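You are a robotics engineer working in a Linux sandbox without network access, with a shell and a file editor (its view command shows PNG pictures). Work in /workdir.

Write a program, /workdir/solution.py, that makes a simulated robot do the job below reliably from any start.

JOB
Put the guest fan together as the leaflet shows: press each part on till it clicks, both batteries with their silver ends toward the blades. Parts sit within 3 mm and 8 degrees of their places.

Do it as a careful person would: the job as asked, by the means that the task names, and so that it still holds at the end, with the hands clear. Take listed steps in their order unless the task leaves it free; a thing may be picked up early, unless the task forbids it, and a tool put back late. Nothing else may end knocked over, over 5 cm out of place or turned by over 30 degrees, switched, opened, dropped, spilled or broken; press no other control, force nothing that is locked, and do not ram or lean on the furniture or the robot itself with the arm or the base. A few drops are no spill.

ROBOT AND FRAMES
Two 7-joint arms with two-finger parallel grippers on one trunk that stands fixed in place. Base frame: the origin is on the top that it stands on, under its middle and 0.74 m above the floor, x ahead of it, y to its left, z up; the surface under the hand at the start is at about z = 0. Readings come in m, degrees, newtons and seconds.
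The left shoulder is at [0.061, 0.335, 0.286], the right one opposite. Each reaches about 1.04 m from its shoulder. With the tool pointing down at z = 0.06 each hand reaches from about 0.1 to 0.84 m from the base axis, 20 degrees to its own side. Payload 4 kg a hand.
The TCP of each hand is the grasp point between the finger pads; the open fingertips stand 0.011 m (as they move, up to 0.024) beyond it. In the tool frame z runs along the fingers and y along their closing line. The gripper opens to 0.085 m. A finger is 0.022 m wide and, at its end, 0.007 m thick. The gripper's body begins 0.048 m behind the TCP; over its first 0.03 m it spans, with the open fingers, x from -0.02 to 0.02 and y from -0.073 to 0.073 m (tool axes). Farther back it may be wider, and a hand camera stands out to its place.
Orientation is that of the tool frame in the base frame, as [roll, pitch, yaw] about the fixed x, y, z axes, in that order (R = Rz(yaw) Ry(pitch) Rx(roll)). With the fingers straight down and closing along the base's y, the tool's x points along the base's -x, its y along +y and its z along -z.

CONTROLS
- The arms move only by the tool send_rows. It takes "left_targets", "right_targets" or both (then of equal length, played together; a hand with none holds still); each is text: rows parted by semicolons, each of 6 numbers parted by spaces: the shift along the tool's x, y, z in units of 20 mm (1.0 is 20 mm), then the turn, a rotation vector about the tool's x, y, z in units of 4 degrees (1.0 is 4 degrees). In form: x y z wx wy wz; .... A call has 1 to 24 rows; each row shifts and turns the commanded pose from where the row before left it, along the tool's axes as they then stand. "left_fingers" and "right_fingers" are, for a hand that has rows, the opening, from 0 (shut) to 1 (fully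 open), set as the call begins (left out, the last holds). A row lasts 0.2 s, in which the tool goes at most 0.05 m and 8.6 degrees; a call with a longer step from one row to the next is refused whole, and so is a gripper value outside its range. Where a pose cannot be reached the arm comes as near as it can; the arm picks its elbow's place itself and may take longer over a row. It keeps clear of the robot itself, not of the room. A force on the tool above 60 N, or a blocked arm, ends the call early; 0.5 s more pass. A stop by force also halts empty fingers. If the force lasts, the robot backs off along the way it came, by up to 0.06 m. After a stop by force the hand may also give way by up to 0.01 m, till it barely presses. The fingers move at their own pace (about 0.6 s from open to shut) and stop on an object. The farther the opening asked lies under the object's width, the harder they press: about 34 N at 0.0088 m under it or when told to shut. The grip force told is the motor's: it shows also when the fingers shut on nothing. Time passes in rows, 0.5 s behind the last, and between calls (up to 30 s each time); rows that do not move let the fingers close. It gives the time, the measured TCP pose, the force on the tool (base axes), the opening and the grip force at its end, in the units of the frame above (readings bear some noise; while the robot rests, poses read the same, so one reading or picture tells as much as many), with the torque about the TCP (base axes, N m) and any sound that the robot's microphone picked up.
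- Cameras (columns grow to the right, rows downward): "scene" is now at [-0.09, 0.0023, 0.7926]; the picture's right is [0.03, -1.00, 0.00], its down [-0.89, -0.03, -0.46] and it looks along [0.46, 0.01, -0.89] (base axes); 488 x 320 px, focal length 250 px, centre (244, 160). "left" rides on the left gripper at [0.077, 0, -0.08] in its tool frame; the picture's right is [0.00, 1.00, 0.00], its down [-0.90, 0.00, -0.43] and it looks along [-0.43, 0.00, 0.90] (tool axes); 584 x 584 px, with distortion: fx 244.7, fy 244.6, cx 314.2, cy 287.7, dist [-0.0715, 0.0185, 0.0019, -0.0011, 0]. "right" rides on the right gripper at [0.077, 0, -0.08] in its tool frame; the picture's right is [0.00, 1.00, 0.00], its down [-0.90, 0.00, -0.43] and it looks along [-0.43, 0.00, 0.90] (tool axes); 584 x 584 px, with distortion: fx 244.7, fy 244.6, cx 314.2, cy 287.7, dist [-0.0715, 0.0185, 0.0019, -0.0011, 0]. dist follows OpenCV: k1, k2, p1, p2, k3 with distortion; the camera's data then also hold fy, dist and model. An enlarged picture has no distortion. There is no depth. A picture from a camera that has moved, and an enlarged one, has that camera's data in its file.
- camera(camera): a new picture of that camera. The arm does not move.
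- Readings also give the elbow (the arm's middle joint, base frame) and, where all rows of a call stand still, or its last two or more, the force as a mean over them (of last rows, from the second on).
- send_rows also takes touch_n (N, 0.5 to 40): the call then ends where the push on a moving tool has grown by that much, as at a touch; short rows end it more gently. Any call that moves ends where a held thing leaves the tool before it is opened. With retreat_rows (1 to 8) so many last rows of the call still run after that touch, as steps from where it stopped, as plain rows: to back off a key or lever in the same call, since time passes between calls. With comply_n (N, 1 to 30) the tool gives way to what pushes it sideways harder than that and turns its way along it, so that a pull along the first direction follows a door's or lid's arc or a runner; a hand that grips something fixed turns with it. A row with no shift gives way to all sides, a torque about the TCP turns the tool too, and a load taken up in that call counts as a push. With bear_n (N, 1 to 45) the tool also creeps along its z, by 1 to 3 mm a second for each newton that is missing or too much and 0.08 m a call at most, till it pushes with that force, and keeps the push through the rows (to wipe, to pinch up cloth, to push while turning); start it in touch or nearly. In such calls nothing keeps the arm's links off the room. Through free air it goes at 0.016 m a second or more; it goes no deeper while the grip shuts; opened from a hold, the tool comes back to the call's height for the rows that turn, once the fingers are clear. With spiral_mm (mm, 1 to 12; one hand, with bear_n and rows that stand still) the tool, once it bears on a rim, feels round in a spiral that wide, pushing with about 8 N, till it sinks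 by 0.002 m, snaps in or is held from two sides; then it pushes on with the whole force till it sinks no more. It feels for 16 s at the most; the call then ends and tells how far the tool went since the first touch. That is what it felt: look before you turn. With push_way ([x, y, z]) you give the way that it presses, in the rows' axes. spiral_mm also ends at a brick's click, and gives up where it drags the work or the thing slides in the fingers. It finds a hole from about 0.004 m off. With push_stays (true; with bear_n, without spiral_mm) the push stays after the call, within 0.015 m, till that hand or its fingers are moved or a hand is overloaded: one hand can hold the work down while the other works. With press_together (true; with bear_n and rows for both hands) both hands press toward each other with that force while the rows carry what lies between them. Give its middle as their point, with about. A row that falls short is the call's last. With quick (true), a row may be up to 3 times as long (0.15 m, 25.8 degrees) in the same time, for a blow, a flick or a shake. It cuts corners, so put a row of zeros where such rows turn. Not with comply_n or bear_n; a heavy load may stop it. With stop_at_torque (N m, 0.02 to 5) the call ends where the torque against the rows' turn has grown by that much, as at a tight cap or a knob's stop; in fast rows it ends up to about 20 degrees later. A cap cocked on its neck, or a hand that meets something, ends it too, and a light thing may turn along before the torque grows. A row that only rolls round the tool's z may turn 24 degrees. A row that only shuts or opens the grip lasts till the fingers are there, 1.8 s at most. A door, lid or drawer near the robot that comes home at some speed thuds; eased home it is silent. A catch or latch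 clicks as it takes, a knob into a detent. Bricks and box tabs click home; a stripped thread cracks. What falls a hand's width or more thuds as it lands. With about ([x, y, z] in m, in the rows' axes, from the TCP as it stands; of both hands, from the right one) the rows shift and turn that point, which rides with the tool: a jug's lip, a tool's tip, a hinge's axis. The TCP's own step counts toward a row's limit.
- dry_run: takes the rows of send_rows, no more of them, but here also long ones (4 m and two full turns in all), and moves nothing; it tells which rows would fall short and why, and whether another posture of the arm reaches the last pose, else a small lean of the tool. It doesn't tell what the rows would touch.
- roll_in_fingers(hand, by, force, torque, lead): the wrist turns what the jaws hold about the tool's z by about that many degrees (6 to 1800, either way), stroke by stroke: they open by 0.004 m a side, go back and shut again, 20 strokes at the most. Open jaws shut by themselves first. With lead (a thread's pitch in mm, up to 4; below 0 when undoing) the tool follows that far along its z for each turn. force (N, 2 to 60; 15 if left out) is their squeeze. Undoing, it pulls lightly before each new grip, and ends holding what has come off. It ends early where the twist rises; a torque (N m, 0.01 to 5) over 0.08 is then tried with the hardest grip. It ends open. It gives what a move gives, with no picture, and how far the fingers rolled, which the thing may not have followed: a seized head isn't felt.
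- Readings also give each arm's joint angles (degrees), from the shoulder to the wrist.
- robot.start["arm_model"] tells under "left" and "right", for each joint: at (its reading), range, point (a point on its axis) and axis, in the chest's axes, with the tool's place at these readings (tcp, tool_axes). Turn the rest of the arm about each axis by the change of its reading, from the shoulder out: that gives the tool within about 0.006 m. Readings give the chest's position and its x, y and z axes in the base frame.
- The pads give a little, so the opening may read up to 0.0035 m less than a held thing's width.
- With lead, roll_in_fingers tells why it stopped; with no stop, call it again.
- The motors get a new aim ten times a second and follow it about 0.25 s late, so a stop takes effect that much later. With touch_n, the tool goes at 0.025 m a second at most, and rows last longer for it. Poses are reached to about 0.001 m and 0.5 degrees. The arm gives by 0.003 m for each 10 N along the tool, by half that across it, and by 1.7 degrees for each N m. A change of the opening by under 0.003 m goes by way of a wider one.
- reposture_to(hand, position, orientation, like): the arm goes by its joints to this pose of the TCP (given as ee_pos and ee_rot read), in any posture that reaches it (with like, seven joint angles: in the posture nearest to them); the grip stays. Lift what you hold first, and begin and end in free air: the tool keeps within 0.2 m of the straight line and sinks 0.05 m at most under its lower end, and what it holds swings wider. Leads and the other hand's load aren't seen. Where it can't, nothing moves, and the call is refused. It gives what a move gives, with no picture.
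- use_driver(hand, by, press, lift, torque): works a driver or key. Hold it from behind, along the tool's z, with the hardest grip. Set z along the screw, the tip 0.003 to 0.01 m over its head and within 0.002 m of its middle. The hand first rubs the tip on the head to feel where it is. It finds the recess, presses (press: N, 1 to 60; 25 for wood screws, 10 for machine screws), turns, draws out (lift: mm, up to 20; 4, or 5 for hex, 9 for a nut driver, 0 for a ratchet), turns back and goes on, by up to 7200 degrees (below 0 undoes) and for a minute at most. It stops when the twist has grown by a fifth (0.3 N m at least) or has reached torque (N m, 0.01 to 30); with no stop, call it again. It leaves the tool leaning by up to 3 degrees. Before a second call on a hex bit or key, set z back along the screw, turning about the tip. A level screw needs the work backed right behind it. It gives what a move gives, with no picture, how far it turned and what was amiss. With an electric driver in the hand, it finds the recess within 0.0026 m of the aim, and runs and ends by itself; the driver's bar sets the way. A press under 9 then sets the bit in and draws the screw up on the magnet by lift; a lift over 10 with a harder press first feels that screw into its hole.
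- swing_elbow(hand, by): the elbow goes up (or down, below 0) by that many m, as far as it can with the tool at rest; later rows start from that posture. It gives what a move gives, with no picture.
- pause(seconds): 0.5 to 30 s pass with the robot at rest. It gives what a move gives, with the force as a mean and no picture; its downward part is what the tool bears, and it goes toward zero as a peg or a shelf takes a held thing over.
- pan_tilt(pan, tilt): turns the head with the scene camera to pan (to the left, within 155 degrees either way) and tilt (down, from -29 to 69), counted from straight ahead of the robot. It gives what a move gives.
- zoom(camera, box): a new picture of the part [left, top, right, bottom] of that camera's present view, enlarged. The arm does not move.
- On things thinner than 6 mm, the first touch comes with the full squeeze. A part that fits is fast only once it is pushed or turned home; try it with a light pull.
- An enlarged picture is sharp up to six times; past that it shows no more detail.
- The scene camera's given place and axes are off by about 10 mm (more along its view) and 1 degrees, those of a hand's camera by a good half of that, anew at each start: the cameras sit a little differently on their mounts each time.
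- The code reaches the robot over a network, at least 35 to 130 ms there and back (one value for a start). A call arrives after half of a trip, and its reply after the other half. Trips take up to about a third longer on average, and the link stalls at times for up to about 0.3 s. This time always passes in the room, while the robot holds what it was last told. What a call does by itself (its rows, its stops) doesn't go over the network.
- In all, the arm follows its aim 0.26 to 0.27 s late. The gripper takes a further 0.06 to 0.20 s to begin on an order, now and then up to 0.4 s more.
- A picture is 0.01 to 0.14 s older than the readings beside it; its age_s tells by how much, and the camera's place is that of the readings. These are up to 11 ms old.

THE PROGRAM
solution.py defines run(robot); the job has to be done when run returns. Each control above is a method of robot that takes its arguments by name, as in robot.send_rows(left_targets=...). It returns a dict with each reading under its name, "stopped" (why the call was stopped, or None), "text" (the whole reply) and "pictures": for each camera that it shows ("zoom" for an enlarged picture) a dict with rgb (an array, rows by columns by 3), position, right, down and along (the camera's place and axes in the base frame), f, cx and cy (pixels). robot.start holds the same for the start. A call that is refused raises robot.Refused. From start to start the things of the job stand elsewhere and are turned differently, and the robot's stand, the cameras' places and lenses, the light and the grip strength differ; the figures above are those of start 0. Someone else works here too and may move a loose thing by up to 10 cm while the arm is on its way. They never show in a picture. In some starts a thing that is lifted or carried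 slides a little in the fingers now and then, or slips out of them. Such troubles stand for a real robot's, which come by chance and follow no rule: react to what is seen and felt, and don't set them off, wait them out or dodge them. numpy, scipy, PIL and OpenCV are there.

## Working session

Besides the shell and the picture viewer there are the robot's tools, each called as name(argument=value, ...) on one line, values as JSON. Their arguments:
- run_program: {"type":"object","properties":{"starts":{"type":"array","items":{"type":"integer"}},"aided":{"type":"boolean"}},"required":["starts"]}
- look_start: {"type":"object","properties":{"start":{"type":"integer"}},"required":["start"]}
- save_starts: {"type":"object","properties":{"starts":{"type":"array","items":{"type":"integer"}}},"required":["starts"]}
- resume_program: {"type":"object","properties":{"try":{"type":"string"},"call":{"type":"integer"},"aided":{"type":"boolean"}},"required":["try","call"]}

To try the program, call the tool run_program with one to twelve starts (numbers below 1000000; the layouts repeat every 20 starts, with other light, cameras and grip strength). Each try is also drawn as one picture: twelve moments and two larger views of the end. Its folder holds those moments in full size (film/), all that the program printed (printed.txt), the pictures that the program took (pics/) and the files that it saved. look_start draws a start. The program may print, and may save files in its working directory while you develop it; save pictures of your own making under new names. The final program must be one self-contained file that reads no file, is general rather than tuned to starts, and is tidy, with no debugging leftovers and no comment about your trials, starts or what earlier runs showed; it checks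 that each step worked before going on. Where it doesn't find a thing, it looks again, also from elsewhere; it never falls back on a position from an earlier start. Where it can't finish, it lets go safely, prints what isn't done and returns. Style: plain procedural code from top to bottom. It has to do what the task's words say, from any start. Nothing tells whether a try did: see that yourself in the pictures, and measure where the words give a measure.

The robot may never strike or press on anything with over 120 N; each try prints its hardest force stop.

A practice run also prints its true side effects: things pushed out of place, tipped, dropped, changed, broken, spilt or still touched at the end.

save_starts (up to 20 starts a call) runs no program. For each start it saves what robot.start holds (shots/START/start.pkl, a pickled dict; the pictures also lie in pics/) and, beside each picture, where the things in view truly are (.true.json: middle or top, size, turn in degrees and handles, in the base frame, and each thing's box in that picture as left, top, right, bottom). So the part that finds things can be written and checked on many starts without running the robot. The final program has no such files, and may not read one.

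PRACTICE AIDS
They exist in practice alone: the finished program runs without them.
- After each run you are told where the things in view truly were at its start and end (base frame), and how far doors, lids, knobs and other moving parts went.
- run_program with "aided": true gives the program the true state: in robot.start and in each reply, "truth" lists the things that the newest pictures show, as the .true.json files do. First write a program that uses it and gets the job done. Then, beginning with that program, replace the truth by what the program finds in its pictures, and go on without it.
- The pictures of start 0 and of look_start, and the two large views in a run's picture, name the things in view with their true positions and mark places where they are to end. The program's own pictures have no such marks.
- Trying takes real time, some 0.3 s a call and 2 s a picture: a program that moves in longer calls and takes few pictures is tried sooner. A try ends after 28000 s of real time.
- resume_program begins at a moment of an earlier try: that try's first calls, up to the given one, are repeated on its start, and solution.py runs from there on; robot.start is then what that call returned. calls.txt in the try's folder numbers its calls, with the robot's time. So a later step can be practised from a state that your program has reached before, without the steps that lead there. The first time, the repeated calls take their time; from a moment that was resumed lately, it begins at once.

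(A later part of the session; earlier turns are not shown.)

```bash
cd /workdir; cat src/x15.py src/dev.py src/dev2.py src/x13.py; ls runs | tail -30; cat /tmp/edit4.py
```

```text
STEPS[:] = STEPS[:3]
_call15 = call
def call(control, **a):
    r = _call15(control, **a)
    for l in r["text"].splitlines():
        if l.startswith("heard"): print(l)
    return r
def zs():
    call("camera", camera=state["held"]["hand"])
    return [(NAMES[t["name"]], t["centre"][2], t["tilt"]) for t in state["truth"] if t["name"] in NAMES and np.linalg.norm(np.array(t["centre"][:2]) - state["body"][0][:2]) < 0.08 and NAMES[t["name"]] in ("body", "motor", "rotor")]
_press15 = press
def press(hand, force, above_seat):
    r = _press15(hand, force, above_seat)
    if r and state["step"]:
        here = state["aim"][hand]
        follow(hand, [raised(measured(hand), 0.012)], step=0.002, rest=3)
        print("pulled", STEPS[state["step"]][0], round(push(hand), 2), zs())
        follow(hand, [here], step=0.001, touch_n=3)
    return r


import pickle
LOG = []
def note(*a):
    print("  %.0f" % state["reading"]["t"], *a)
def log(tag, picture, **more):
    rec = {k: v for k, v in picture.items() if k not in ("rgb", "cache")}
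    rec.update(png=cv2.imencode(".png", picture["rgb"][:, :, ::-1])[1], tag=tag, t=state["reading"]["t"], step=state["step"],
               truth=state.get("truth"), body=state["body"], **more)
    if state["held"]: rec["held"] = dict(state["held"])
    with open("log%03d_%s.pkl" % (len(LOG), tag), "wb") as f: pickle.dump(rec, f)
    LOG.append(tag)
_call = call
def call(control, **arguments):
    reply = _call(control, **arguments)
    if "truth" in reply and control in ("camera", "zoom"): state["truth"] = reply["truth"]
    if "left_elbow" in reply:
        for h in HANDS:
            e = reply[h + "_elbow"]
            if (e[2] < 0.3 or abs(e[1]) > 0.5) and not state.get("warned" + h) == state["step"]:
                state["warned" + h] = state["step"]; note("ELBOW", h, e, round(wrist_twist(h, measured(h))))
    for l in reply["text"].splitlines():
        if "reach" in l and control != "swing_elbow": note("TEXT", control, l[:420], [(measured(h)[0] * 1e3).round().tolist() for h in HANDS])
        if l.startswith("heard") and l.strip() != "heard: snap": note(l, reply["text"].count("heard"))
    return reply


NAMES = {"fan motor": "motor", "five-blade rotor": "rotor", "rotor cap": "rotor cap", "fan guard": "guard", "blue battery": "battery",
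         "battery cover": "cover", "switch cap": "switch cap", "fan body": "body"}
DIARY = open("diary.txt", "w")
def diary(*a):
    print("%.0f" % state["reading"]["t"], state["step"], *a, file=DIARY, flush=True)
def truth_near(kind, p):
    out = []
    for t in state.get("truth") or []:
        if NAMES.get(t["name"]) != kind: continue
        u = towards(t["yaw"]); q = np.r_[t["centre"][:2], t["foot_top_z"][0]] - {"body": 0.0725, "rotor": 0.003}.get(kind, 0) * u
        out.append((np.linalg.norm(q - p), q, t))
    return min(out, key=lambda o: o[0])[1:] if out else (None, None)
def versus(kind, pose, axes=np.eye(3)):
    q, t = truth_near(kind, pose[0])
    return "" if t is None else "T%s yaw%.0f tilt%d" % ((axes.T @ (q - pose[0]) * 1e3).round(1), wrap(t["yaw"] - heading(pose[1][:, 0])), t["tilt"])
def log_found(kind, fits):
    diary("found", kind, [(round(a, 2), (q[0][:2] * 1e3).round().astype(int).tolist()) for a, q in sorted(fits, key=lambda f: -f[0])[:4]])
def log_fit(kind, agreement, pose):
    diary("fit", kind, np.round(agreement, 2), (pose[0] * 1e3).round(1), "yaw%.1f tilt%.1f" % (heading(pose[1][:, 0]), tilt_of(pose)), versus(kind, pose, pose[1] if kind == "body" else np.eye(3)))
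def log_held(kind, agreement, pose, expected, tool):
    d = lambda q: np.r_[tool[1].T @ (q[0] - expected[0]) * 1e3, np.degrees(Rotation.from_matrix(tool[1].T @ q[1] @ expected[1].T @ tool[1]).as_rotvec())[1]].round(1)
    diary("held", kind, "%.2f" % agreement, d(pose), versus(kind, expected, tool[1]), "w%.1f" % (reading(state["held"]["hand"], "gripper_width") * 1e3))
def log_survey():
    diary("survey", (state["body"][0] * 1e3).round(), [(t["kind"], (t["pose"][0] * 1e3).round().astype(int).tolist()) for t in state["things"]])
_note, _print, _press = note, print, press
def note(*a):
    diary(*a)
def print(*a, **k):
    if "file" not in k: diary(*a); a = ("%.0f/%d" % (state["reading"]["t"], state["step"]),) + a
    _print(*a, **k)
TRACE = []
def trace(hand, h):
    f = state["body"][1].T @ reading(hand, "wrist_force")
    TRACE.append("%.1f:%.0f,%.0f,%.0f%s" % (h * 1e3, *f, "*" * clicked()))
def press(hand, force, above_seat):
    TRACE.clear(); r = _press(hand, force, above_seat); diary("pressed", r, hand, " ".join(TRACE)); return r
np.set_printoptions(suppress=True)
_settle = settle
def settle(hand, pose, **k):
    try:
        return _settle(hand, pose, **k)
    except Trouble:
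        diary("unsettled", hand, "off", ((pose[0] - measured(hand)[0]) * 1e3).round(1), "rot", np.degrees(Rotation.from_matrix(pose[1] @ measured(hand)[1].T).as_rotvec()).round(1),
              "F", reading(hand, "wrist_force"), "q", reading(hand, "joint angles"), "post %.0f" % (post_gap(pose) * 1e3), "z", pose[1][:, 2].round(2), "x", pose[1][:, 0].round(2))
        raise

_follow13 = follow
RNG = None
def follow(hand, poses, step=0.04, opening=None, rest=0, again=True, **options):
    global RNG
    held = state["held"]
    if RNG is None:
        RNG = np.random.default_rng(int(state["robot"].start["pictures"]["scene"]["rgb"].sum()))
        state["drop_steps"] = list(RNG.choice(8, 4, replace=False))
    if held and held["hand"] == hand and not options and opening is None and state["step"] in state["drop_steps"] and held["step"] == state["step"] \
            and chain(poses[-1], held["in_hand"])[0][2] > 0.03 and not clicked() and held_pose(hand)[0][2] > 0.03:
        rows, ends = rows_through(state["aim"][hand], poses, step)
        length = np.linalg.norm(poses[-1][0] - state["aim"][hand][0])
        if RNG.random() < 0.15 + 1.2 * length:
            k = RNG.integers(len(ends))
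            state["drop_steps"].remove(state["step"])
            _follow13(hand, ends[:k + 1], step)
            _follow13(hand, ends[k:k + 3], step, opening=held["grip"]["width"] + 0.008, rest=3)
            set_fingers(hand, 0.0)
            print("INJECTED drop of", held["kind"], (placed(inverse(state["body"]), chain(ends[k], held["in_hand"])[0]) * 1e3).round())
            raise Trouble("injected")
    return _follow13(hand, poses, step, opening, rest, again, **options)
042_start161
042_start164
042_start165
043_start153
043_start155
043_start161
043_start166
043_start168
043_start170
044_start200
044_start201
044_start202
044_start203
044_start204
044_start205
044_start206
044_start207
044_start208
044_start209
045_start200
045_start201
045_start202
045_start208
045_start209
046_start208
047_start149
047_start151
047_start154
047_start155
047_start158
def sub(path, old, new):
    s=open(path).read()
    assert s.count(old)>=1, (path, old[:60])
    open(path,'w').write(s.replace(old,new,1))
def between(path, a, b, new):
    s=open(path).read()
    i=s.index(a); j=s.index(b,i) if b else len(s)
    open(path,'w').write(s[:i]+new+s[j:])
```

```bash
cd /workdir; cat runs/047_start149/printed.txt; cat runs/047_start149/diary.txt | cut -c1-400; ls runs/047_start149; cat runs/047_start149/calls.txt | cut -c1-150 | sed -n 1,200p
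```

```text
114/0 Trying again: the motor is not where it was
203/0 Trying again: the motor is not where it was
386/0 Trying again: the motor is not where it was
568/0 Trying again: the motor is not where it was
778/0 Trying again: the motor is nowhere to be seen
864/0 Trying again: the motor is no longer where it was
1061/0 Trying again: the motor is nowhere to be seen
1248/0 Trying again: the motor is not where it was
1431/0 Trying again: the motor is not where it was
1626/0 Trying again: the motor is nowhere to be seen
1711/0 Trying again: the motor is no longer where it was
1784/0 Trying again: the motor is no longer where it was
2019/0 Trying again: the motor has slid in the fingers
2117/0 heard: snap
2155/1 heard: snap, pop
2161/1 pulled rotor -1.3 [('body', 0.013, 0), ('motor', 0.032, 1), ('rotor', 0.045, 1)]
2373/2 heard: snap
2376/2 pulled rotor cap -0.4 [('body', 0.013, 0), ('motor', 0.031, 0), ('rotor', 0.044, 0)]
2392/3 The fan is put together.
2 0 swing left [0.1766 0.4723 0.6665] 0.13
27 0 found body [(0.78, [390, 216]), (0.35, [412, 418]), (0.32, [416, 72]), (0.31, [399, 181])]
27 0 found rotor [(0.85, [281, 436])]
27 0 found rotor cap [(0.46, [397, 390]), (0.45, [385, 404]), (0.42, [445, 388]), (0.42, [403, 467])]
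27 0 found motor [(0.65, [404, 395]), (0.63, [390, 411]), (0.6, [449, 389]), (0.54, [399, 461])]
78 0 swing right [ 0.3926 -0.3087  0.5448] 0.18
94 0 swing right [ 0.012  -0.0012  0.5446] -0.17
98 0 survey [384. 213.   0.] [('tray', [340, -187, 0]), ('tray', [350, 410, 0]), ('rotor', [276, 434, 5]), ('motor', [399, 392, 5])]
114 0 fit motor [0.3] [375.8 395.    5. ] yaw-0.4 tilt0.0 T[-129.8 -202.    -5. ] yaw83 tilt0
114 0 Trying again: the motor is not where it was
122 0 found body [(0.78, [390, 216]), (0.78, [390, 216]), (0.37, [412, 416]), (0.32, [399, 181])]
122 0 found rotor [(0.85, [281, 436])]
122 0 found rotor cap [(0.44, [397, 390]), (0.44, [445, 388]), (0.43, [403, 467]), (0.42, [413, 383])]
122 0 found motor [(np.float64(0.61), [449, 389]), (np.float64(0.53), [399, 461]), (np.float64(0.53), [455, 396]), (np.float64(0.53), [404, 395])]
136 0 fit body [0.8] [384.  213.3  -0. ] yaw-86.7 tilt0.0 T[-0.1  0.3  0. ] yaw-0 tilt0
136 0 survey [384. 213.  -0.] [('tray', [339, -185, 0]), ('tray', [349, 410, 0]), ('rotor', [277, 434, 5]), ('motor', [445, 386, 5])]
155 0 fit fallen motor [0.42] [440.1 381.4  19.6] yaw-156.5 tilt88.6 
172 0 fit fallen motor [0.41] [381.4 395.9  16. ] yaw-42.5 tilt84.8 
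188 0 fit fallen motor [0.36] [436.7 424.4   4.8] yaw104.8 tilt4.1 
203 0 fit motor [0.25] [439.1 378.5   5. ] yaw-0.5 tilt0.0 T[-193.1 -185.5   -5. ] yaw83 tilt0
203 0 Trying again: the motor is not where it was
210 0 found body [(0.78, [390, 216]), (0.78, [390, 216]), (0.4, [412, 416]), (0.32, [398, 181])]
210 0 found rotor [(0.85, [281, 436])]
210 0 found rotor cap [(0.45, [397, 390]), (0.43, [403, 467]), (0.42, [441, 465]), (0.41, [445, 388])]
210 0 found motor [(np.float64(0.53), [399, 461]), (np.float64(0.52), [404, 395]), (np.float64(0.52), [427, 462]), (np.float64(0.49), [460, 423])]
223 0 fit body [0.81] [383.8 213.4   0. ] yaw-86.7 tilt0.0 T[-0.   0.4 -0. ] yaw-0 tilt0
223 0 survey [384. 213.   0.] [('tray', [341, -186, 0]), ('tray', [350, 411, 0]), ('rotor', [277, 434, 5])]
242 0 fit fallen motor [0.43] [446.6 386.7  12.8] yaw-152.1 tilt85.4 
260 0 fit fallen motor [0.34] [389.8 210.   18.7] yaw-55.0 tilt137.4 
279 0 fit fallen motor [0.45] [409.  170.4  45.1] yaw-92.3 tilt132.6 
295 0 fit fallen motor [0.45] [441.6 452.5  14.4] yaw156.5 tilt85.8 
313 0 fit fallen motor [0.45] [403.3 373.1  15.3] yaw-27.1 tilt92.4 
332 0 fit fallen motor [0.] [384.   31.   16.6] yaw-174.3 tilt112.7 
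348 0 fit fallen motor [0.47] [437.5 387.6  13.7] yaw-109.8 tilt92.5 
370 0 found motor [(np.float64(0.6), [428, 372]), (np.float64(0.56), [459, 412]), (np.float64(0.53), [381, 442]), (np.float64(0.49), [370, 418])]
386 0 fit motor [0.26] [431.7 374.1   5. ] yaw0.0 tilt0.0 T[-185.7 -181.1   -5. ] yaw83 tilt0
386 0 Trying again: the motor is not where it was
394 0 found body [(0.78, [390, 216]), (0.78, [390, 216]), (0.37, [412, 416]), (0.32, [417, 72])]
394 0 found rotor [(0.86, [281, 436])]
394 0 found rotor cap [(0.44, [397, 390]), (0.41, [437, 384]), (0.41, [441, 465]), (0.41, [463, 428])]
394 0 found motor [(np.float64(0.57), [391, 456]), (np.float64(0.53), [404, 395]), (np.float64(0.52), [417, 463]), (np.float64(0.5), [435, 458])]
406 0 fit body [0.81] [383.8 213.5   0. ] yaw-86.7 tilt0.0 T[ 0.2  0.4 -0. ] yaw-0 tilt0
406 0 survey [384. 214.   0.] [('tray', [339, -185, 0]), ('tray', [349, 411, 0]), ('rotor', [277, 434, 5])]
425 0 fit fallen motor [0.46] [439.7 391.2  22. ] yaw-115.1 tilt97.1 
443 0 fit fallen motor [0.37] [393.  220.8  10. ] yaw43.6 tilt91.5 
461 0 fit fallen motor [0.] [392.1 140.8  21.5] yaw-57.6 tilt136.3 
476 0 fit fallen motor [0.44] [388.6 384.1  11.3] yaw-43.6 tilt93.7 
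495 0 fit fallen motor [0.45] [380.7  89.9  18. ] yaw-176.8 tilt116.4 
511 0 fit fallen motor [0.41] [439.5 446.   18.3] yaw166.0 tilt88.7 
527 0 fit fallen motor [0.41] [395.1 446.5  22.1] yaw22.4 tilt95.1 
550 0 found motor [(np.float64(0.59), [459, 413]), (np.float64(0.55), [440, 414]), (np.float64(0.51), [371, 409]), (np.float64(0.47), [371, 427])]
564 0 found motor [(np.float64(0.62), [382, 451]), (np.float64(0.62), [382, 451]), (np.float64(0.58), [378, 388]), (np.float64(0.56), [366, 417])]
568 0 fit motor [0.28] [379.5 434.6   5. ] yaw0.0 tilt0.0 T[-133.5 -241.6   -5. ] yaw83 tilt0
568 0 Trying again: the motor is not where it was
576 0 found body [(0.78, [390, 216]), (0.78, [390, 216]), (0.37, [415, 418]), (0.32, [399, 181])]
576 0 found rotor [(0.85, [281, 436])]
576 0 found rotor cap [(0.45, [397, 390]), (0.42, [445, 388]), (0.42, [413, 383]), (0.42, [403, 467])]
576 0 found motor [(np.float64(0.53), [404, 395]), (np.float64(0.52), [427, 462]), (np.float64(0.5), [460, 414]), (np.float64(0.49), [458, 432])]
589 0 fit body [0.82] [383.8 213.5   0. ] yaw-86.7 tilt0.0 T[ 0.1  0.4 -0. ] yaw-0 tilt0
589 0 survey [384. 214.   0.] [('tray', [340, -186, 0]), ('tray', [350, 411, 0]), ('rotor', [277, 434, 5])]
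608 0 fit fallen motor [0.41] [433.7 451.8  15.4] yaw-2.0 tilt95.4 
626 0 fit fallen motor [0.39] [388.  206.5  20.9] yaw-82.1 tilt138.4 
642 0 fit fallen motor [0.45] [455.2 422.   13. ] yaw-109.5 tilt87.0 
659 0 fit fallen motor [0.42] [438.4 391.7  13.8] yaw67.7 tilt86.9 
677 0 fit fallen motor [0.46] [392.8 141.1  22.2] yaw-55.5 tilt136.7 
693 0 fit fallen motor [0.42] [463.6 435.8  15.2] yaw-163.9 tilt90.0 
711 0 fit fallen motor [0.44] [380.7  89.8  18.1] yaw-176.8 tilt116.5 
735 0 found motor [(np.float64(0.52), [371, 409]), (np.float64(0.52), [440, 414]), (np.float64(0.51), [428, 372]), (np.float64(0.49), [371, 427])]
749 0 found motor [(np.float64(0.58), [369, 413]), (np.float64(0.48), [391, 405]), (np.float64(0.47), [397, 376]), (np.float64(0.45), [371, 435])]
755 0 found motor [(np.float64(0.49), [302, -67]), (np.float64(0.42), [418, 150]), (np.float64(0.41), [444, -55]), (np.float64(0.38), [368, -143])]
759 0 found motor [(np.float64(0.46), [269, 61]), (np.float64(0.44), [252, 183]), (np.float64(0.41), [358, -140]), (np.float64(0.39), [241, 81])]
764 0 found motor [(np.float64(0.56), [302, -309]), (np.float64(0.54), [273, -299]), (np.float64(0.44), [275, -291]), (np.float64(0.39), [492, -262])]
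778 0 found motor [(np.float64(0.42), [301, -311]), (np.float64(0.41), [93, -521]), (np.float64(0.41), [279, -312]), (np.float64(0.39), [268, -300])]
778 0 Trying again: the motor is nowhere to be seen
786 0 found body [(0.78, [390, 216]), (0.78, [390, 216]), (0.37, [412, 416]), (0.32, [416, 72])]
786 0 found rotor [(0.85, [281, 436])]
786 0 found rotor cap [(0.45, [397, 390]), (0.42, [445, 388]), (0.42, [390, 451]), (0.41, [463, 427])]
786 0 found motor [(np.float64(0.53), [404, 395]), (np.float64(0.52), [417, 463]), (np.float64(0.51), [460, 414]), (np.float64(0.5), [435, 458])]
799 0 fit body [0.82] [384.  213.5   0. ] yaw-86.7 tilt0.0 T[ 0.1  0.2 -0. ] yaw-0 tilt0
799 0 survey [384. 213.   0.] [('tray', [339, -185, 0]), ('tray', [350, 411, 0]), ('rotor', [277, 434, 5])]
818 0 fit fallen motor [0.41] [377.7 438.9   9.9] yaw63.9 tilt93.1 
836 0 fit fallen motor [0.54] [389.7 209.9  18.3] yaw-53.7 tilt135.5 
836 0 plan motor 8.3 right ('tipped', array([-0.77,  0.  ,  0.64]), 0, 0.005) 180 stopover
864 0 fit motor [0.19] [389.7 210.3  18.3] yaw-53.7 tilt135.5 T[-143.7  -17.3  -18.3] yaw137 tilt0
864 0 Trying again: the motor is no longer where it was
877 0 found body [(0.78, [390, 216]), (0.78, [390, 216]), (0.39, [412, 416]), (0.32, [416, 72])]
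877 0 found rotor [(0.85, [281, 436])]
877 0 found rotor cap [(0.45, [397, 390]), (0.42, [403, 467]), (0.42, [438, 384]), (0.42, [413, 383])]
877 0 found motor [(np.float64(0.52), [404, 395]), (np.float64(0.51), [427, 462]), (np.float64(0.5), [460, 423]), (np.float64(0.49), [458, 432])]
890 0 fit body [0.83] [383.9 213.4   0. ] yaw-86.7 tilt0.0 T[ 0.   0.3 -0. ] yaw-0 tilt0
890 0 survey [384. 213.   0.] [('tray', [340, -186, 0]), ('tray', [350, 411, 0]), ('rotor', [277, 434, 5])]
909 0 fit fallen motor [0.4] [365.  194.5  35.3] yaw-0.9 tilt135.6 
926 0 fit fallen motor [0.5] [388.9 174.6  26.6] yaw-50.6 tilt139.1 
943 0 fit fallen motor [0.42] [403.6  76.1  17.3] yaw-7.1 tilt112.3 
959 0 fit fallen motor [0.44] [388.3 384.2  11.2] yaw-42.9 tilt94.2 
975 0 fit fallen motor [0.42] [413.1 456.5  20. ] yaw155.3 tilt97.0 
992 0 fit fallen motor [0.47] [439.7 387.   18.4] yaw-110.0 tilt93.0 
1014 0 found motor [(np.float64(0.54), [432, 403]), (np.float64(0.48), [370, 418]), (np.float64(0.46), [391, 376]), (np.float64(0.45), [409, 370])]
1030 0 found motor [(np.float64(0.48), [234, -95]), (np.float64(0.43), [306, -66]), (np.float64(0.42), [417, 149]), (np.float64(0.39), [360, -139])]
1036 0 found motor [(np.float64(0.6), [388, 415]), (np.float64(0.59), [378, 388]), (np.float64(0.59), [368, 413]), (np.float64(0.57), [369, 432])]
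1042 0 found motor [(np.float64(0.56), [251, 189]), (np.float64(0.47), [269, 61]), (np.float64(0.44), [224, -97]), (np.float64(0.41), [358, -140])]
1047 0 found motor [(np.float64(0.57), [302, -308]), (np.float64(0.57), [302, -308]), (np.float64(0.46), [271, -298]), (np.float64(0.42), [282, -288])]
1061 0 found motor [(np.float64(0.46), [76, -541]), (np.float64(0.42), [301, -311]), (np.float64(0.4), [92, -511]), (np.float64(0.4), [88, -522])]
1061 0 Trying again: the motor is nowhere to be seen
1069 0 found body [(0.78, [390, 216]), (0.78, [390, 216]), (0.39, [412, 416]), (0.31, [399, 181])]
1069 0 found rotor [(0.85, [281, 436])]
1069 0 found rotor cap [(0.44, [397, 390]), (0.43, [445, 388]), (0.42, [441, 465]), (0.41, [463, 427])]
1069 0 found motor [(np.float64(0.54), [404, 395]), (np.float64(0.52), [417, 463]), (np.float64(0.5), [435, 458]), (np.float64(0.49), [460, 423])]
1082 0 fit body [0.82] [383.9 213.3  -0. ] yaw-86.7 tilt0.0 T[-0.1  0.3  0. ] yaw-0 tilt0
1082 0 survey [384. 213.  -0.] [('tray', [340, -186, 0]), ('tray', [349, 410, 0]), ('rotor', [277, 434, 5])]
1101 0 fit fallen motor [0.37] [386.5 242.9  -1.4] yaw101.3 tilt2.9 
1118 0 fit fallen motor [0.45] [399.6 146.7  18. ] yaw4.2 tilt113.8 
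1135 0 fit fallen motor [0.45] [403.8  76.   17.4] yaw-7.0 tilt111.6 
1151 0 fit fallen motor [0.41] [441.7 407.7  19.1] yaw-89.9 tilt88.9 
1167 0 fit fallen motor [0.42] [430.  377.3   8.4] yaw-169.5 tilt86.1 
1184 0 fit fallen motor [0.43] [413.  455.   20.6] yaw157.3 tilt97.3 
1206 0 found motor [(np.float64(0.58), [459, 412]), (np.float64(0.52), [440, 413]), (np.float64(0.52), [371, 409]), (np.float64(0.5), [418, 370])]
1222 0 found motor [(np.float64(0.47), [304, -58]), (np.float64(0.47), [418, 150]), (np.float64(0.42), [237, -93]), (np.float64(0.4), [360, -139])]
1227 0 found motor [(np.float64(0.62), [368, 407]), (np.float64(0.61), [388, 416]), (np.float64(0.6), [378, 402]), (np.float64(0.49), [382, 450])]
1236 0 fit fallen motor [0.42] [384.2 442.1  11.3] yaw-157.4 tilt93.3 
1248 0 fit motor [0.34] [373.7 394.8   5. ] yaw0.0 tilt0.0 T[-127.7 -201.8   -5. ] yaw83 tilt0
1248 0 Trying again: the motor is not where it was
1256 0 found body [(0.78, [390, 216]), (0.78, [390, 216]), (0.38, [412, 415]), (0.31, [399, 181])]
1256 0 found rotor [(0.86, [281, 436])]
1256 0 found rotor cap [(0.44, [397, 390]), (0.43, [445, 388]), (0.43, [403, 467]), (0.42, [441, 465])]
1256 0 found motor [(np.float64(0.53), [404, 395]), (np.float64(0.51), [427, 462]), (np.float64(0.5), [460, 414]), (np.float64(0.49), [449, 389])]
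1268 0 fit body [0.8] [383.8 213.4   0. ] yaw-86.7 tilt0.0 T[-0.   0.4 -0. ] yaw-0 tilt0
1268 0 survey [384. 213.   0.] [('tray', [339, -185, 0]), ('tray', [349, 411, 0]), ('rotor', [277, 434, 5])]
1287 0 fit fallen motor [0.44] [409.7 379.7  19.9] yaw-18.8 tilt99.0 
1305 0 fit fallen motor [0.36] [395.5 207.3   9.5] yaw136.0 tilt88.8 
1321 0 fit fallen motor [0.44] [412.2 372.5  14.1] yaw165.8 tilt86.9 
1340 0 fit fallen motor [0.46] [399.6 147.2  18.1] yaw5.4 tilt113.5 
1355 0 fit fallen motor [0.44] [396.9 450.8  20.7] yaw179.5 tilt96.2 
1374 0 fit fallen motor [0.43] [404.   87.1  14.6] yaw-9.9 tilt101.9 
1390 0 fit fallen motor [0.4] [447.3 385.7  13.7] yaw-153.6 tilt84.7 
1413 0 found motor [(np.float64(0.55), [459, 413]), (np.float64(0.54), [430, 401]), (np.float64(0.45), [446, 386]), (np.float64(0.42), [409, 371])]
1427 0 found motor [(np.float64(0.62), [388, 415]), (np.float64(0.6), [378, 388]), (np.float64(0.51), [375, 417]), (np.float64(0.51), [382, 451])]
1431 0 fit motor [0.31] [381.2 430.8   5. ] yaw0.0 tilt0.0 T[-135.2 -237.8   -5. ] yaw83 tilt0
1431 0 Trying again: the motor is not where it was
1439 0 found body [(0.78, [390, 216]), (0.78, [390, 216]), (0.37, [415, 418]), (0.32, [399, 181])]
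1439 0 found rotor [(0.85, [281, 436])]
1439 0 found rotor cap [(0.45, [397, 390]), (0.44, [389, 452]), (0.43, [445, 388]), (0.42, [441, 465])]
1439 0 found motor [(np.float64(0.53), [404, 395]), (np.float64(0.52), [417, 463]), (np.float64(0.5), [460, 414]), (np.float64(0.5), [435, 458])]
1452 0 fit body [0.82] [384.  213.3   0. ] yaw-86.7 tilt0.0 T[-0.1  0.2 -0. ] yaw-0 tilt0
1452 0 survey [384. 213.   0.] [('tray', [341, -186, 0]), ('tray', [349, 410, 0]), ('rotor', [277, 434, 5])]
1470 0 fit fallen motor [0.44] [433.2 452.8  18.8] yaw-1.8 tilt90.8 
1488 0 fit fallen motor [0.49] [389.1 208.   18.8] yaw-74.6 tilt134.5 
1506 0 fit fallen motor [0.] [386.4 141.9  19.6] yaw-133.5 tilt139.6 
1521 0 fit fallen motor [0.44] [396.8 453.6  17.2] yaw177.9 tilt93.0 
1538 0 fit fallen motor [0.41] [424.2 382.   19.4] yaw4.9 tilt93.9 
1556 0 fit fallen motor [0.45] [384.1  30.9  16.8] yaw-174.7 tilt112.6 
1580 0 found motor [(np.float64(0.56), [458, 411]), (np.float64(0.5), [428, 372]), (np.float64(0.49), [418, 370]), (np.float64(0.43), [442, 380])]
1595 0 found motor [(np.float64(0.57), [369, 433]), (np.float64(0.57), [378, 388]), (np.float64(0.49), [388, 415]), (np.float64(0.49), [382, 450])]
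1602 0 found motor [(np.float64(0.46), [242, -96]), (np.float64(0.44), [418, 150]), (np.float64(0.41), [299, -71]), (np.float64(0.4), [360, -139])]
< truncated lines 174-200 >
... [(0.85, [281, 436])]
1799 0 found rotor cap [(0.44, [397, 390]), (0.44, [389, 452]), (0.42, [438, 385]), (0.42, [441, 465])]
1799 0 found motor [(np.float64(0.53), [404, 395]), (np.float64(0.52), [417, 463]), (np.float64(0.5), [435, 458]), (np.float64(0.5), [460, 414])]
1812 0 fit body [0.83] [383.8 213.2   0. ] yaw-86.7 tilt0.0 T[-0.2  0.4 -0. ] yaw-0 tilt0
1812 0 survey [384. 213.   0.] [('tray', [339, -185, 0]), ('tray', [349, 410, 0]), ('rotor', [277, 434, 5])]
1831 0 fit fallen motor [0.41] [391.6 204.6   8.6] yaw-46.4 tilt92.1 
1848 0 fit fallen motor [0.51] [389.3 170.6  25.2] yaw-55.1 tilt135.0 
1865 0 fit fallen motor [0.4] [401.1  87.5  32. ] yaw90.8 tilt132.9 
1880 0 fit fallen motor [0.41] [378.4 388.7   0.6] yaw0.8 tilt0.9 
1897 0 fit fallen motor [0.45] [443.3 390.7  20. ] yaw89.3 tilt88.9 
1913 0 fit fallen motor [0.41] [412.8 455.2  20.1] yaw156.9 tilt96.9 
1936 0 found motor [(np.float64(0.51), [427, 372]), (np.float64(0.49), [418, 370]), (np.float64(0.49), [458, 420]), (np.float64(0.49), [448, 386])]
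1951 0 found motor [(np.float64(0.54), [295, -69]), (np.float64(0.49), [240, -93]), (np.float64(0.39), [418, 152]), (np.float64(0.39), [360, -139])]
1957 0 found motor [(np.float64(0.48), [382, 450]), (np.float64(0.48), [388, 415]), (np.float64(0.48), [382, 450]), (np.float64(0.46), [378, 393])]
1964 0 found motor [(np.float64(0.69), [246, 190]), (np.float64(0.45), [269, 61]), (np.float64(0.41), [241, 81]), (np.float64(0.4), [358, -140])]
1988 0 fit fallen motor [0.74] [246.2 192.7  -0.5] yaw-145.4 tilt0.9 
1996 0 fit motor [0.67] [246.5 193.   -0. ] yaw-145.4 tilt0.0 T[-0.5 -0.   0. ] yaw-132 tilt0
1998 0 fit motor [0.66 0.65] [246.5 193.   -0. ] yaw-145.4 tilt0.0 T[-0.5  0.   0. ] yaw-132 tilt0
2008 0 held motor 0.65 [ 1.  -0.3  0.1  1.1] T[ 0.2  0.1 -0.3] yaw-131 tilt1 w23.7
2013 0 fit body [0.84] [383.5 213.3   0. ] yaw-86.5 tilt0.0 T[-0.1  0.8 -0. ] yaw-0 tilt0
2013 0 held motor 0.61 [ 0.6 -0.2  0.1  0.4] T[-0.2 -0.2  0.6] yaw-131 tilt1 w23.7
2013 0 skim 33 [ 42. -72.  65.]
2019 0 held motor 0.50 [ 3.4 -0.4  0.   0.4] T[-0.1 -0.2  3.1] yaw-134 tilt1 w23.5
2019 0 Trying again: the motor has slid in the fingers
2044 0 found body [(0.78, [390, 216]), (0.78, [390, 216]), (0.39, [412, 416]), (0.34, [417, 77])]
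2044 0 found rotor [(0.85, [281, 436])]
2044 0 found rotor cap [(0.45, [397, 390]), (0.43, [403, 467]), (0.41, [413, 383]), (0.41, [463, 427])]
2044 0 found motor [(np.float64(0.53), [404, 395]), (np.float64(0.52), [427, 462]), (np.float64(0.5), [460, 414]), (np.float64(0.49), [458, 432])]
2056 0 fit body [0.81] [384.  213.2   0. ] yaw-86.6 tilt0.0 T[-0.1  0.3 -0. ] yaw-0 tilt0
2056 0 survey [384. 213.   0.] [('tray', [340, -186, 0]), ('tray', [350, 410, 0]), ('rotor', [277, 434, 5])]
2077 0 fit fallen motor [0.73] [438.9 139.8  -1.4] yaw147.3 tilt0.4 
2086 0 fit motor [0.74] [439.3 139.5   0. ] yaw147.3 tilt0.0 T[-0.3  0.5 -0. ] yaw-101 tilt0
2088 0 fit motor [0.74 0.68] [439.3 139.5   0. ] yaw147.3 tilt0.0 T[-0.3  0.5 -0. ] yaw-101 tilt0
2098 0 held motor 0.56 [ 0.8 -0.6  0.  -0.2] T[ 0.7 -0.4 -0.2] yaw-101 tilt1 w23.5
2104 0 fit body [0.82] [383.9 213.1   0. ] yaw-86.6 tilt0.0 T[-0.3  0.4 -0. ] yaw-0 tilt0
2104 0 held motor 0.53 [ 0.5 -0.5 -0.  -0.6] T[ 0.2 -0.3 -0. ] yaw-101 tilt1 w23.5
2104 0 skim 33 [-2. 85. 64.]
2110 0 held motor 0.53 [ 0.9 -0.7  0.  -0.1] T[ 0.3 -0.1 -0.4] yaw-101 tilt1 w23.5
2117 0 heard: snap
2119 0 pressed True left 0.3:-1,-0,2 0.4:-1,0,3 -0.6:-0,1,3* -0.6:-0,1,5* -0.6:-0,0,10*
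2130 1 fit rotor [0.69] [276.6 433.6   5. ] yaw46.2 tilt0.0 T[ 0.6 -0.3 -0. ] yaw-71 tilt0
2132 1 fit rotor [0.67 0.67] [276.6 433.7   5.1] yaw46.2 tilt0.0 T[ 0.6 -0.4 -0.1] yaw-71 tilt0
2137 1 held rotor 0.62 [ 0.2 -0.4 -0.1 -0. ] T[ 1.5 -0.6  0.7] yaw-71 tilt1 w23.5
2143 1 fit body [0.81] [382.9 213.8   0. ] yaw-86.3 tilt0.0 T[-0.6 -1.  -0. ] yaw0 tilt0
2143 1 held rotor 0.62 [ 0.3 -0.3 -0.  -0.1] T[ 1.  -0.1  0.9] yaw-71 tilt1 w23.5
2143 1 skim 41 [ 0. -0. 64.]
2147 1 held rotor 0.62 [ 0.4 -0.4 -0.2 -0.1] T[ 0.8 -0.4 -0.1] yaw-72 tilt1 w23.5
2155 1 heard: snap, pop 1
2155 1 heard: snap, pop
2158 1 pressed True left 0.2:0,-0,1* 0.3:0,-0,3* 0.2:-0,-0,6* 0.1:-0,-0,7*
2161 1 pulled rotor -1.3 [('body', 0.013, 0), ('motor', 0.032, 1), ('rotor', 0.045, 1)]
2177 2 fit fallen rotor cap [0.47] [398.8 180.5  22. ] yaw-63.6 tilt27.2 
2189 2 fit fallen rotor cap [0.36] [229.6 466.1  14.7] yaw178.1 tilt45.9 
2212 2 fit fallen rotor cap [0.28] [ 241.2 -689.1    6.6] yaw-112.1 tilt90.1 
2234 2 fit fallen rotor cap [0.5] [396.5 179.2  24.3] yaw28.0 tilt82.1 
2248 2 fit fallen rotor cap [0.43] [398.  155.1  24.1] yaw96.1 tilt58.1 
2261 2 fit fallen rotor cap [0.41] [401.3  28.5   6. ] yaw-178.5 tilt2.6 
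2274 2 fit fallen rotor cap [0.47] [424.2 451.7  13.2] yaw-2.2 tilt90.9 
2288 2 fit fallen rotor cap [0.46] [410.2 381.3  14. ] yaw178.0 tilt91.4 
2302 2 fit fallen rotor cap [0.45] [435.  448.1  11.3] yaw-37.7 tilt89.9 
2308 2 found rotor cap [(0.68, [298, 259]), (0.51, [374, 405]), (0.51, [390, 425]), (0.48, [390, 414])]
2319 2 fit fallen rotor cap [0.77] [297.5 259.3  -0.2] yaw-139.9 tilt0.3 
2340 2 fit rotor cap [0.86] [297.4 258.9  -0. ] yaw-139.9 tilt0.0 T[0.6 0.1 0. ] yaw-48 tilt0
2342 2 fit rotor cap [0.85 0.45] [297.3 259.   -0. ] yaw-139.9 tilt0.0 T[0.7 0.  0. ] yaw-48 tilt0
2348 2 held rotor cap 0.79 [ 0.7 -0.2 -0.  -0.5] T[ 0.5 -0.  -0.4] yaw-48 tilt0 w20.6
2352 2 fit body [0.83] [382.5 215.3   0. ] yaw-86.2 tilt0.0 T[ 0.   0.4 -0. ] yaw0 tilt0
2352 2 held rotor cap 0.70 [ 0.7 -0.2  0.1  1.2] T[1.1 0.6 0.2] yaw-48 tilt0 w20.6
2352 2 skim 50 [ 44. -73.  63.]
2357 2 held rotor cap 0.74 [ 0.8 -0.2  0.   0.1] T[0.8 0.6 0.6] yaw-48 tilt1 w20.6
2373 2 heard: snap
2373 2 pressed True right 1.0:0,0,3 1.0:-0,-1,5 0.9:-0,1,6 0.8:0,-0,7 -0.3:2,-1,9*
2376 2 pulled rotor cap -0.4 [('body', 0.013, 0), ('motor', 0.031, 0), ('rotor', 0.044, 0)]
2392 3 The fan is put together.
calls.txt
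diary.txt
film
film.png
log000_top.pkl
log001_cal.pkl
log002_cal.pkl
log003_cal.pkl
log004_cal.pkl
log005_cal.pkl
log006_cal.pkl
log007_cal.pkl
log008_cal.pkl
log009_cal.pkl
log010_cal.pkl
log011_cal.pkl
log012_cal.pkl
log013_cal.pkl
log014_cal.pkl
log015_cal.pkl
log016_cal.pkl
log017_part.pkl
log018_top.pkl
log019_body.pkl
log020_fall.pkl
log021_fall.pkl
log022_fall.pkl
log023_fall.pkl
log024_fall.pkl
log025_fall.pkl
log026_fall.pkl
log027_fall.pkl
log028_fall.pkl
log029_part.pkl
log030_top.pkl
log031_body.pkl
log032_fall.pkl
log033_fall.pkl
log034_fall.pkl
log035_fall.pkl
log036_fall.pkl
log037_fall.pkl
log038_fall.pkl
log039_fall.pkl
log040_fall.pkl
log041_fall.pkl
log042_fall.pkl
log043_fall.pkl
log044_fall.pkl
log045_fall.pkl
log046_fall.pkl
log047_fall.pkl
log048_fall.pkl
log049_fall.pkl
log050_fall.pkl
log051_fall.pkl
log052_fall.pkl
log053_top.pkl
log054_part.pkl
log055_top.pkl
log056_body.pkl
log057_fall.pkl
log058_fall.pkl
log059_fall.pkl
log060_fall.pkl
log061_fall.pkl
log062_fall.pkl
log063_fall.pkl
log064_fall.pkl
log065_fall.pkl
log066_fall.pkl
log067_fall.pkl
log068_fall.pkl
log069_fall.pkl
log070_fall.pkl
log071_fall.pkl
log072_fall.pkl
log073_fall.pkl
log074_fall.pkl
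log075_fall.pkl
log076_fall.pkl
log077_fall.pkl
log078_top.pkl
log079_top.pkl
log080_part.pkl
log081_top.pkl
log082_body.pkl
log083_fall.pkl
log084_fall.pkl
log085_fall.pkl
log086_fall.pkl
log087_fall.pkl
log088_fall.pkl
log089_fall.pkl
log090_fall.pkl
log091_fall.pkl
log092_fall.pkl
log093_fall.pkl
log094_fall.pkl
log095_fall.pkl
log096_fall.pkl
log097_fall.pkl
log098_fall.pkl
log099_fall.pkl
log100_fall.pkl
log101_fall.pkl
log102_fall.pkl
log103_fall.pkl
log104_top.pkl
log105_top.pkl
log106_top.pkl
log107_top.pkl
log108_top.pkl
log109_top.pkl
log110_top.pkl
log111_body.pkl
log112_fall.pkl
log113_fall.pkl
log114_fall.pkl
log115_fall.pkl
log116_fall.pkl
log117_fall.pkl
log118_part.pkl
log119_top.pkl
log120_body.pkl
log121_fall.pkl
log122_fall.pkl
log123_fall.pkl
log124_fall.pkl
log125_fall.pkl
log126_fall.pkl
log127_fall.pkl
log128_fall.pkl
log129_fall.pkl
log130_fall.pkl
log131_fall.pkl
log132_fall.pkl
log133_fall.pkl
log134_fall.pkl
log135_fall.pkl
log136_fall.pkl
log137_fall.pkl
log138_fall.pkl
log139_top.pkl
log140_top.pkl
log141_top.pkl
log142_top.pkl
log143_top.pkl
log144_top.pkl
log145_top.pkl
log146_body.pkl
log147_fall.pkl
log148_fall.pkl
log149_fall.pkl
log150_fall.pkl
log151_fall.pkl
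log152_fall.pkl
log153_fall.pkl
log154_fall.pkl
log155_fall.pkl
log156_fall.pkl
log157_fall.pkl
log158_fall.pkl
log159_fall.pkl
log160_fall.pkl
log161_fall.pkl
log162_fall.pkl
log163_fall.pkl
log164_fall.pkl
log165_top.pkl
log166_top.pkl
log167_top.pkl
log168_fall.pkl
log169_fall.pkl
log170_fall.pkl
log171_part.pkl
log172_top.pkl
log173_body.pkl
log174_fall.pkl
log175_fall.pkl
log176_fall.pkl
log177_fall.pkl
log178_fall.pkl
log179_fall.pkl
log180_fall.pkl
log181_fall.pkl
log182_fall.pkl
log183_fall.pkl
log184_fall.pkl
log185_fall.pkl
log186_fall.pkl
log187_fall.pkl
log188_fall.pkl
log189_fall.pkl
log190_fall.pkl
log191_fall.pkl
log192_fall.pkl
log193_fall.pkl
log194_fall.pkl
log195_top.pkl
log196_top.pkl
log197_part.pkl
log198_top.pkl
log199_body.pkl
log200_fall.pkl
log201_fall.pkl
log202_fall.pkl
log203_fall.pkl
log204_fall.pkl
log205_fall.pkl
log206_fall.pkl
log207_fall.pkl
log208_fall.pkl
log209_fall.pkl
log210_fall.pkl
log211_fall.pkl
log212_fall.pkl
log213_fall.pkl
log214_fall.pkl
log215_fall.pkl
log216_fall.pkl
log217_fall.pkl
log218_top.pkl
log219_top.pkl
log220_top.pkl
log221_top.pkl
log222_top.pkl
log223_top.pkl
log224_top.pkl
log225_body.pkl
log226_fall.pkl
log227_fall.pkl
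log228_fall.pkl
log229_fall.pkl
log230_fall.pkl
log231_fall.pkl
log232_part.pkl
log233_top.pkl
log234_body.pkl
log235_fall.pkl
log236_fall.pkl
log237_fall.pkl
log238_part.pkl
log239_top.pkl
log240_body.pkl
log241_fall.pkl
log242_fall.pkl
log243_fall.pkl
log244_fall.pkl
log245_fall.pkl
log246_fall.pkl
log247_fall.pkl
log248_fall.pkl
log249_fall.pkl
log250_fall.pkl
log251_fall.pkl
log252_fall.pkl
log253_fall.pkl
log254_fall.pkl
log255_fall.pkl
log256_fall.pkl
log257_fall.pkl
log258_fall.pkl
log259_top.pkl
log260_top.pkl
log261_top.pkl
log262_top.pkl
log263_fall.pkl
log264_fall.pkl
log265_fall.pkl
log266_part.pkl
log267_part.pkl
log268_held.pkl
log269_body.pkl
log270_held.pkl
log271_held.pkl
log272_top.pkl
log273_body.pkl
log274_fall.pkl
log275_fall.pkl
log276_fall.pkl
log277_part.pkl
log278_part.pkl
log279_held.pkl
log280_body.pkl
log281_held.pkl
log282_held.pkl
log283_part.pkl
log284_part.pkl
log285_held.pkl
log286_body.pkl
log287_held.pkl
log288_held.pkl
log289_fall.pkl
log290_fall.pkl
log291_fall.pkl
log292_fall.pkl
log293_fall.pkl
log294_fall.pkl
log295_fall.pkl
log296_fall.pkl
log297_fall.pkl
log298_fall.pkl
log299_fall.pkl
log300_fall.pkl
log301_fall.pkl
log302_fall.pkl
log303_fall.pkl
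log304_fall.pkl
log305_fall.pkl
log306_fall.pkl
log307_fall.pkl
log308_fall.pkl
log309_fall.pkl
log310_fall.pkl
log311_fall.pkl
log312_fall.pkl
log313_fall.pkl
log314_fall.pkl
log315_fall.pkl
log316_top.pkl
log317_fall.pkl
log318_fall.pkl
log319_fall.pkl
log320_part.pkl
log321_part.pkl
log322_held.pkl
log323_body.pkl
log324_held.pkl
log325_held.pkl
pics
printed.txt
solution.py
1 2.4 s send_rows
2 4.5 s swing_elbow
3 5.4 s send_rows
4 7.8 s send_rows
5 9.5 s send_rows
6 12.0 s send_rows
7 13.5 s reposture_to
8 15.9 s send_rows
9 18.4 s send_rows
10 19.2 s send_rows
11 21.9 s send_rows
12 25.6 s reposture_to
13 27.0 s pan_tilt
14 27.2 s camera
15 27.3 s zoom
16 27.4 s zoom
17 27.5 s zoom
18 27.7 s zoom
19 27.8 s zoom
20 28.0 s zoom
21 28.1 s zoom
22 28.3 s zoom
23 28.4 s zoom
24 28.5 s zoom
25 28.6 s zoom
26 28.8 s zoom
27 34.0 s send_rows
28 37.4 s send_rows
29 37.6 s zoom
30 39.5 s send_rows
31 39.6 s zoom
32 41.7 s send_rows
33 41.8 s zoom
34 44.1 s send_rows
35 45.3 s send_rows
36 45.4 s zoom
37 47.1 s send_rows
38 47.2 s zoom
39 49.9 s send_rows
40 50.0 s zoom
41 52.8 s send_rows
42 53.0 s zoom
43 54.6 s send_rows
44 54.8 s zoom
45 55.8 s send_rows
46 58.0 s send_rows
47 59.1 s send_rows
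48 61.8 s send_rows
49 64.2 s reposture_to
50 67.5 s send_rows
51 71.9 s send_rows
52 72.1 s zoom
53 74.0 s send_rows
54 74.1 s zoom
55 76.0 s send_rows
56 76.1 s zoom
57 78.4 s send_rows
58 81.1 s swing_elbow
59 82.0 s send_rows
60 83.1 s send_rows
61 83.2 s zoom
62 84.9 s send_rows
63 85.0 s zoom
64 87.3 s send_rows
65 88.6 s send_rows
66 88.7 s zoom
67 90.8 s send_rows
68 92.3 s send_rows
69 92.4 s zoom
70 94.1 s send_rows
71 96.5 s swing_elbow
72 97.5 s send_rows
73 97.7 s zoom
74 99.3 s send_rows
75 101.6 s send_rows
76 102.7 s send_rows
77 105.2 s send_rows
78 108.5 s reposture_to
79 111.0 s send_rows
80 114.1 s send_rows
81 114.2 s zoom
82 116.9 s send_rows
83 119.3 s send_rows
84 120.9 s reposture_to
85 122.0 s pan_tilt
86 122.2 s camera
87 122.3 s zoom
88 122.4 s zoom
89 122.6 s zoom
90 122.7 s zoom
91 122.8 s zoom
92 123.0 s zoom
93 123.2 s zoom
94 123.3 s zoom
95 123.4 s zoom
96 123.6 s zoom
97 123.7 s zoom
98 123.8 s zoom
99 130.9 s send_rows
100 136.4 s send_rows
101 136.5 s zoom
102 138.3 s send_rows
103 140.8 s send_rows
104 144.1 s reposture_to
105 146.6 s send_rows
106 149.4 s send_rows
107 149.6 s zoom
108 152.3 s send_rows
109 152.4 s zoom
110 155.1 s send_rows
111 155.2 s zoom
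112 163.7 s send_rows
113 165.9 s send_rows
114 166.1 s zoom
115 168.7 s send_rows
116 168.9 s zoom
117 171.6 s send_rows
118 171.7 s zoom
119 180.8 s send_rows
120 182.9 s send_rows
121 183.0 s zoom
122 185.7 s send_rows
123 185.8 s zoom
124 188.5 s send_rows
125 188.6 s zoom
126 199.8 s send_rows
127 202.6 s send_rows
128 202.8 s zoom
129 205.3 s send_rows
130 207.8 s send_rows
131 209.3 s reposture_to
132 210.5 s pan_tilt
133 210.6 s camera
134 210.7 s zoom
135 210.8 s zoom
136 211.0 s zoom
137 211.1 s zoom
138 211.3 s zoom
139 211.4 s zoom
140 211.5 s zoom
141 211.7 s zoom
142 211.8 s zoom
143 211.9 s zoom
144 212.1 s zoom
145 212.2 s zoom
146 218.5 s send_rows
147 223.2 s send_rows
148 223.3 s zoom
149 225.2 s send_rows
150 227.8 s send_rows
151 231.2 s reposture_to
152 233.7 s send_rows
153 236.5 s send_rows
154 236.7 s zoom
155 239.4 s send_rows
156 239.5 s zoom
157 242.2 s send_rows
158 242.3 s zoom
159 250.9 s send_rows
160 253.4 s send_rows
161 254.7 s send_rows
162 254.8 s zoom
163 257.5 s send_rows
164 257.6 s zoom
165 260.3 s send_rows
166 260.4 s zoom
167 270.3 s send_rows
168 272.9 s send_rows
169 273.0 s zoom
170 275.7 s send_rows
171 275.9 s zoom
172 278.6 s send_rows
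173 278.7 s zoom
174 288.5 s send_rows
175 289.8 s send_rows
176 289.9 s zoom
177 292.6 s send_rows
178 292.7 s zoom
179 295.4 s send_rows
180 295.6 s zoom
181 304.7 s send_rows
182 307.2 s send_rows
183 307.3 s zoom
184 310.0 s send_rows
185 310.2 s zoom
186 312.9 s send_rows
187 313.0 s zoom
188 321.7 s send_rows
189 324.2 s send_rows
190 326.1 s send_rows
191 326.2 s zoom
192 328.9 s send_rows
193 329.0 s zoom
194 331.7 s send_rows
195 331.9 s zoom
196 342.3 s send_rows
197 342.4 s zoom
198 345.1 s send_rows
199 345.3 s zoom
200 348.0 s send_rows
```

```bash
cd /workdir; grep -h -A3 "pressed" runs/045_start20[0-2]/diary.txt | grep -E "pressed|heard" | cut -c1-420 | head -60; ls start0/pics; cat start0/pics/000_scene.json | head -50
```

```text
169 0 pressed True right -0.6:1,0,4* -0.6:1,-1,5* -0.6:-1,-1,7*
209 1 pressed True right 0.7:-0,-0,2 -0.0:-0,-0,3* 0.0:0,-2,5* 0.0:0,-1,8*
244 2 pressed True right 1.1:1,-1,4 1.0:-0,-1,7 0.9:0,-1,9 0.0:-1,-3,9*
288 3 pressed True left -0.0:0,0,4* -0.0:1,-0,4* -0.0:1,0,10*
323 4 pressed True left 1.9:-1,-1,4 0.8:-1,-2,5* -0.2:-1,-0,5* -0.4:-1,0,9*
366 5 pressed True left 2.1:-1,-1,5 0.9:-0,-0,4* -0.1:-1,0,6*
400 6 pressed True left 0.5:-1,-0,4* 0.5:-1,1,8*
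483 7 pressed False right -0.1:1,-0,3 -0.3:-0,-1,5 -0.3:0,-2,5 -0.4:-0,-2,7 -0.5:0,-2,10 -0.6:-1,-3,11 -0.6:-1,-3,14 -0.7:-1,-3,16 -0.8:-2,-5,18 -0.8:-2,-5,20 -0.9:-2,-5,22 -0.9:-2,-6,25 -0.9:-2,-5,26 -1.0:-2,-7,29
516 7 pressed False right 0.3:-0,-0,2 0.1:0,-1,6 0.0:-0,-2,7 0.0:-1,-1,7 -0.2:-1,-3,11 -0.2:-1,-3,11 -0.2:-1,-3,14 -0.2:-1,-3,15 -0.3:-2,-3,17 -0.4:-2,-5,19 -0.4:-2,-4,21 -0.5:-2,-6,25 -0.5:-2,-7,26 -0.6:-2,-6,28 -0.6:-2,-6,30
553 7 pressed False right -0.3:1,1,1 -0.5:1,0,3 -0.6:1,-1,6 -0.7:-0,-2,8 -0.7:0,-1,10 -0.8:0,-3,12 -0.8:-1,-3,15 -0.7:-1,-3,17 -0.7:-1,-5,19 -0.8:-1,-5,20 -0.8:-0,-4,23 -0.8:-1,-6,25 -0.9:-1,-7,26 -0.9:-1,-7,30
554 7 heard: pop 1
127 0 pressed True right 0.0:-0,-0,2 -0.1:1,1,2 -0.8:1,0,4* -0.8:0,-0,6* -0.9:-1,-1,8*
161 1 pressed True right 1.9:-1,-0,7*
193 2 pressed True right 1.3:-0,-1,6 1.2:-1,-1,9 0.3:-2,-2,9*
245 3 pressed True left -0.1:-1,0,4* -0.1:-1,3,9*
286 4 pressed True left 1.5:-2,0,5 0.1:-1,-0,4* -1.2:-1,0,4* -1.6:-1,-1,7*
336 5 pressed True right 0.6:-1,-1,5* 0.2:-1,-1,5* 0.2:1,1,6* 0.1:-2,-3,8*
382 6 pressed True right 4.6:-0,0,1* 4.5:-1,0,3* 4.5:-2,-0,4* 4.5:0,-1,6* 4.5:-1,-2,8*
482 7 pressed True right 1.0:-0,-1,4 0.8:-1,-1,5 0.3:-1,-1,8 -0.3:-0,-2,10*
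189 0 pressed True left 0.2:0,-1,1 0.1:-0,-1,3 -0.7:0,0,3* -0.7:-0,1,5* -0.7:-2,0,10*
244 1 pressed True right 3.4:-0,-0,2* 3.3:-0,-0,3* 3.2:1,-1,6*
289 2 pressed True right 3.9:-0,0,2 3.7:0,-0,6 3.7:1,-0,6 3.5:-1,-1,9 2.7:-1,-1,10*
328 3 pressed True right 0.1:-0,-0,1* 0.1:0,-0,3* -0.0:1,-2,6* -0.0:1,-2,8*
389 4 pressed True left 0.9:-1,2,4* -0.4:-0,1,5* -0.4:-1,1,8*
433 5 pressed True left 2.0:-0,2,4 1.1:-0,1,5* 0.5:-0,2,5* -0.8:-0,2,6* -0.8:0,-0,8*
473 6 pressed True left 1.0:0,0,3* 1.0:-0,-0,4* 1.0:-1,1,6*
576 7 pressed False right 1.2:-1,0,6 0.9:-1,0,6 0.8:-0,1,9 0.5:-1,1,10 0.4:-0,1,10 0.2:-1,1,12 0.0:1,-0,18 0.0:-1,0,20 -0.1:-1,-1,20 -0.1:-1,-1,23 -0.2:-1,-1,26 -0.4:-0,-2,28 -0.4:-2,-2,30
606 7 pressed False right 1.3:-0,-0,5 0.9:2,1,7 0.8:0,-1,11 0.7:-1,0,10 0.6:-0,-2,14 0.5:-3,-3,16 0.4:-1,-2,19 0.3:-2,-2,22 0.2:-0,-1,23 0.2:-1,-3,23 0.1:-2,-3,26 -0.1:-2,-2,30
638 7 pressed True right 0.8:0,-0,3 0.7:1,-1,4 0.3:-0,-2,10 0.3:1,-2,10 0.4:2,-2,13 0.4:1,-2,16 0.3:3,-3,19 0.3:1,-3,20 0.2:1,-4,24 0.1:2,-4,26 0.1:2,-4,26 0.0:-1,-5,29*
640 7 heard: pop 1
000_left.json
000_left.png
000_right.json
000_right.png
000_scene.json
000_scene.png
{"position": [-0.09, 0.0023, 0.7926], "right": [0.0326, -0.9995, 0.0], "down": [-0.8899, -0.0291, -0.4552], "along": [0.455, 0.0149, -0.8904], "f": 250.0, "cx": 244.0, "cy": 160.0, "age_s": 0.022}
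```

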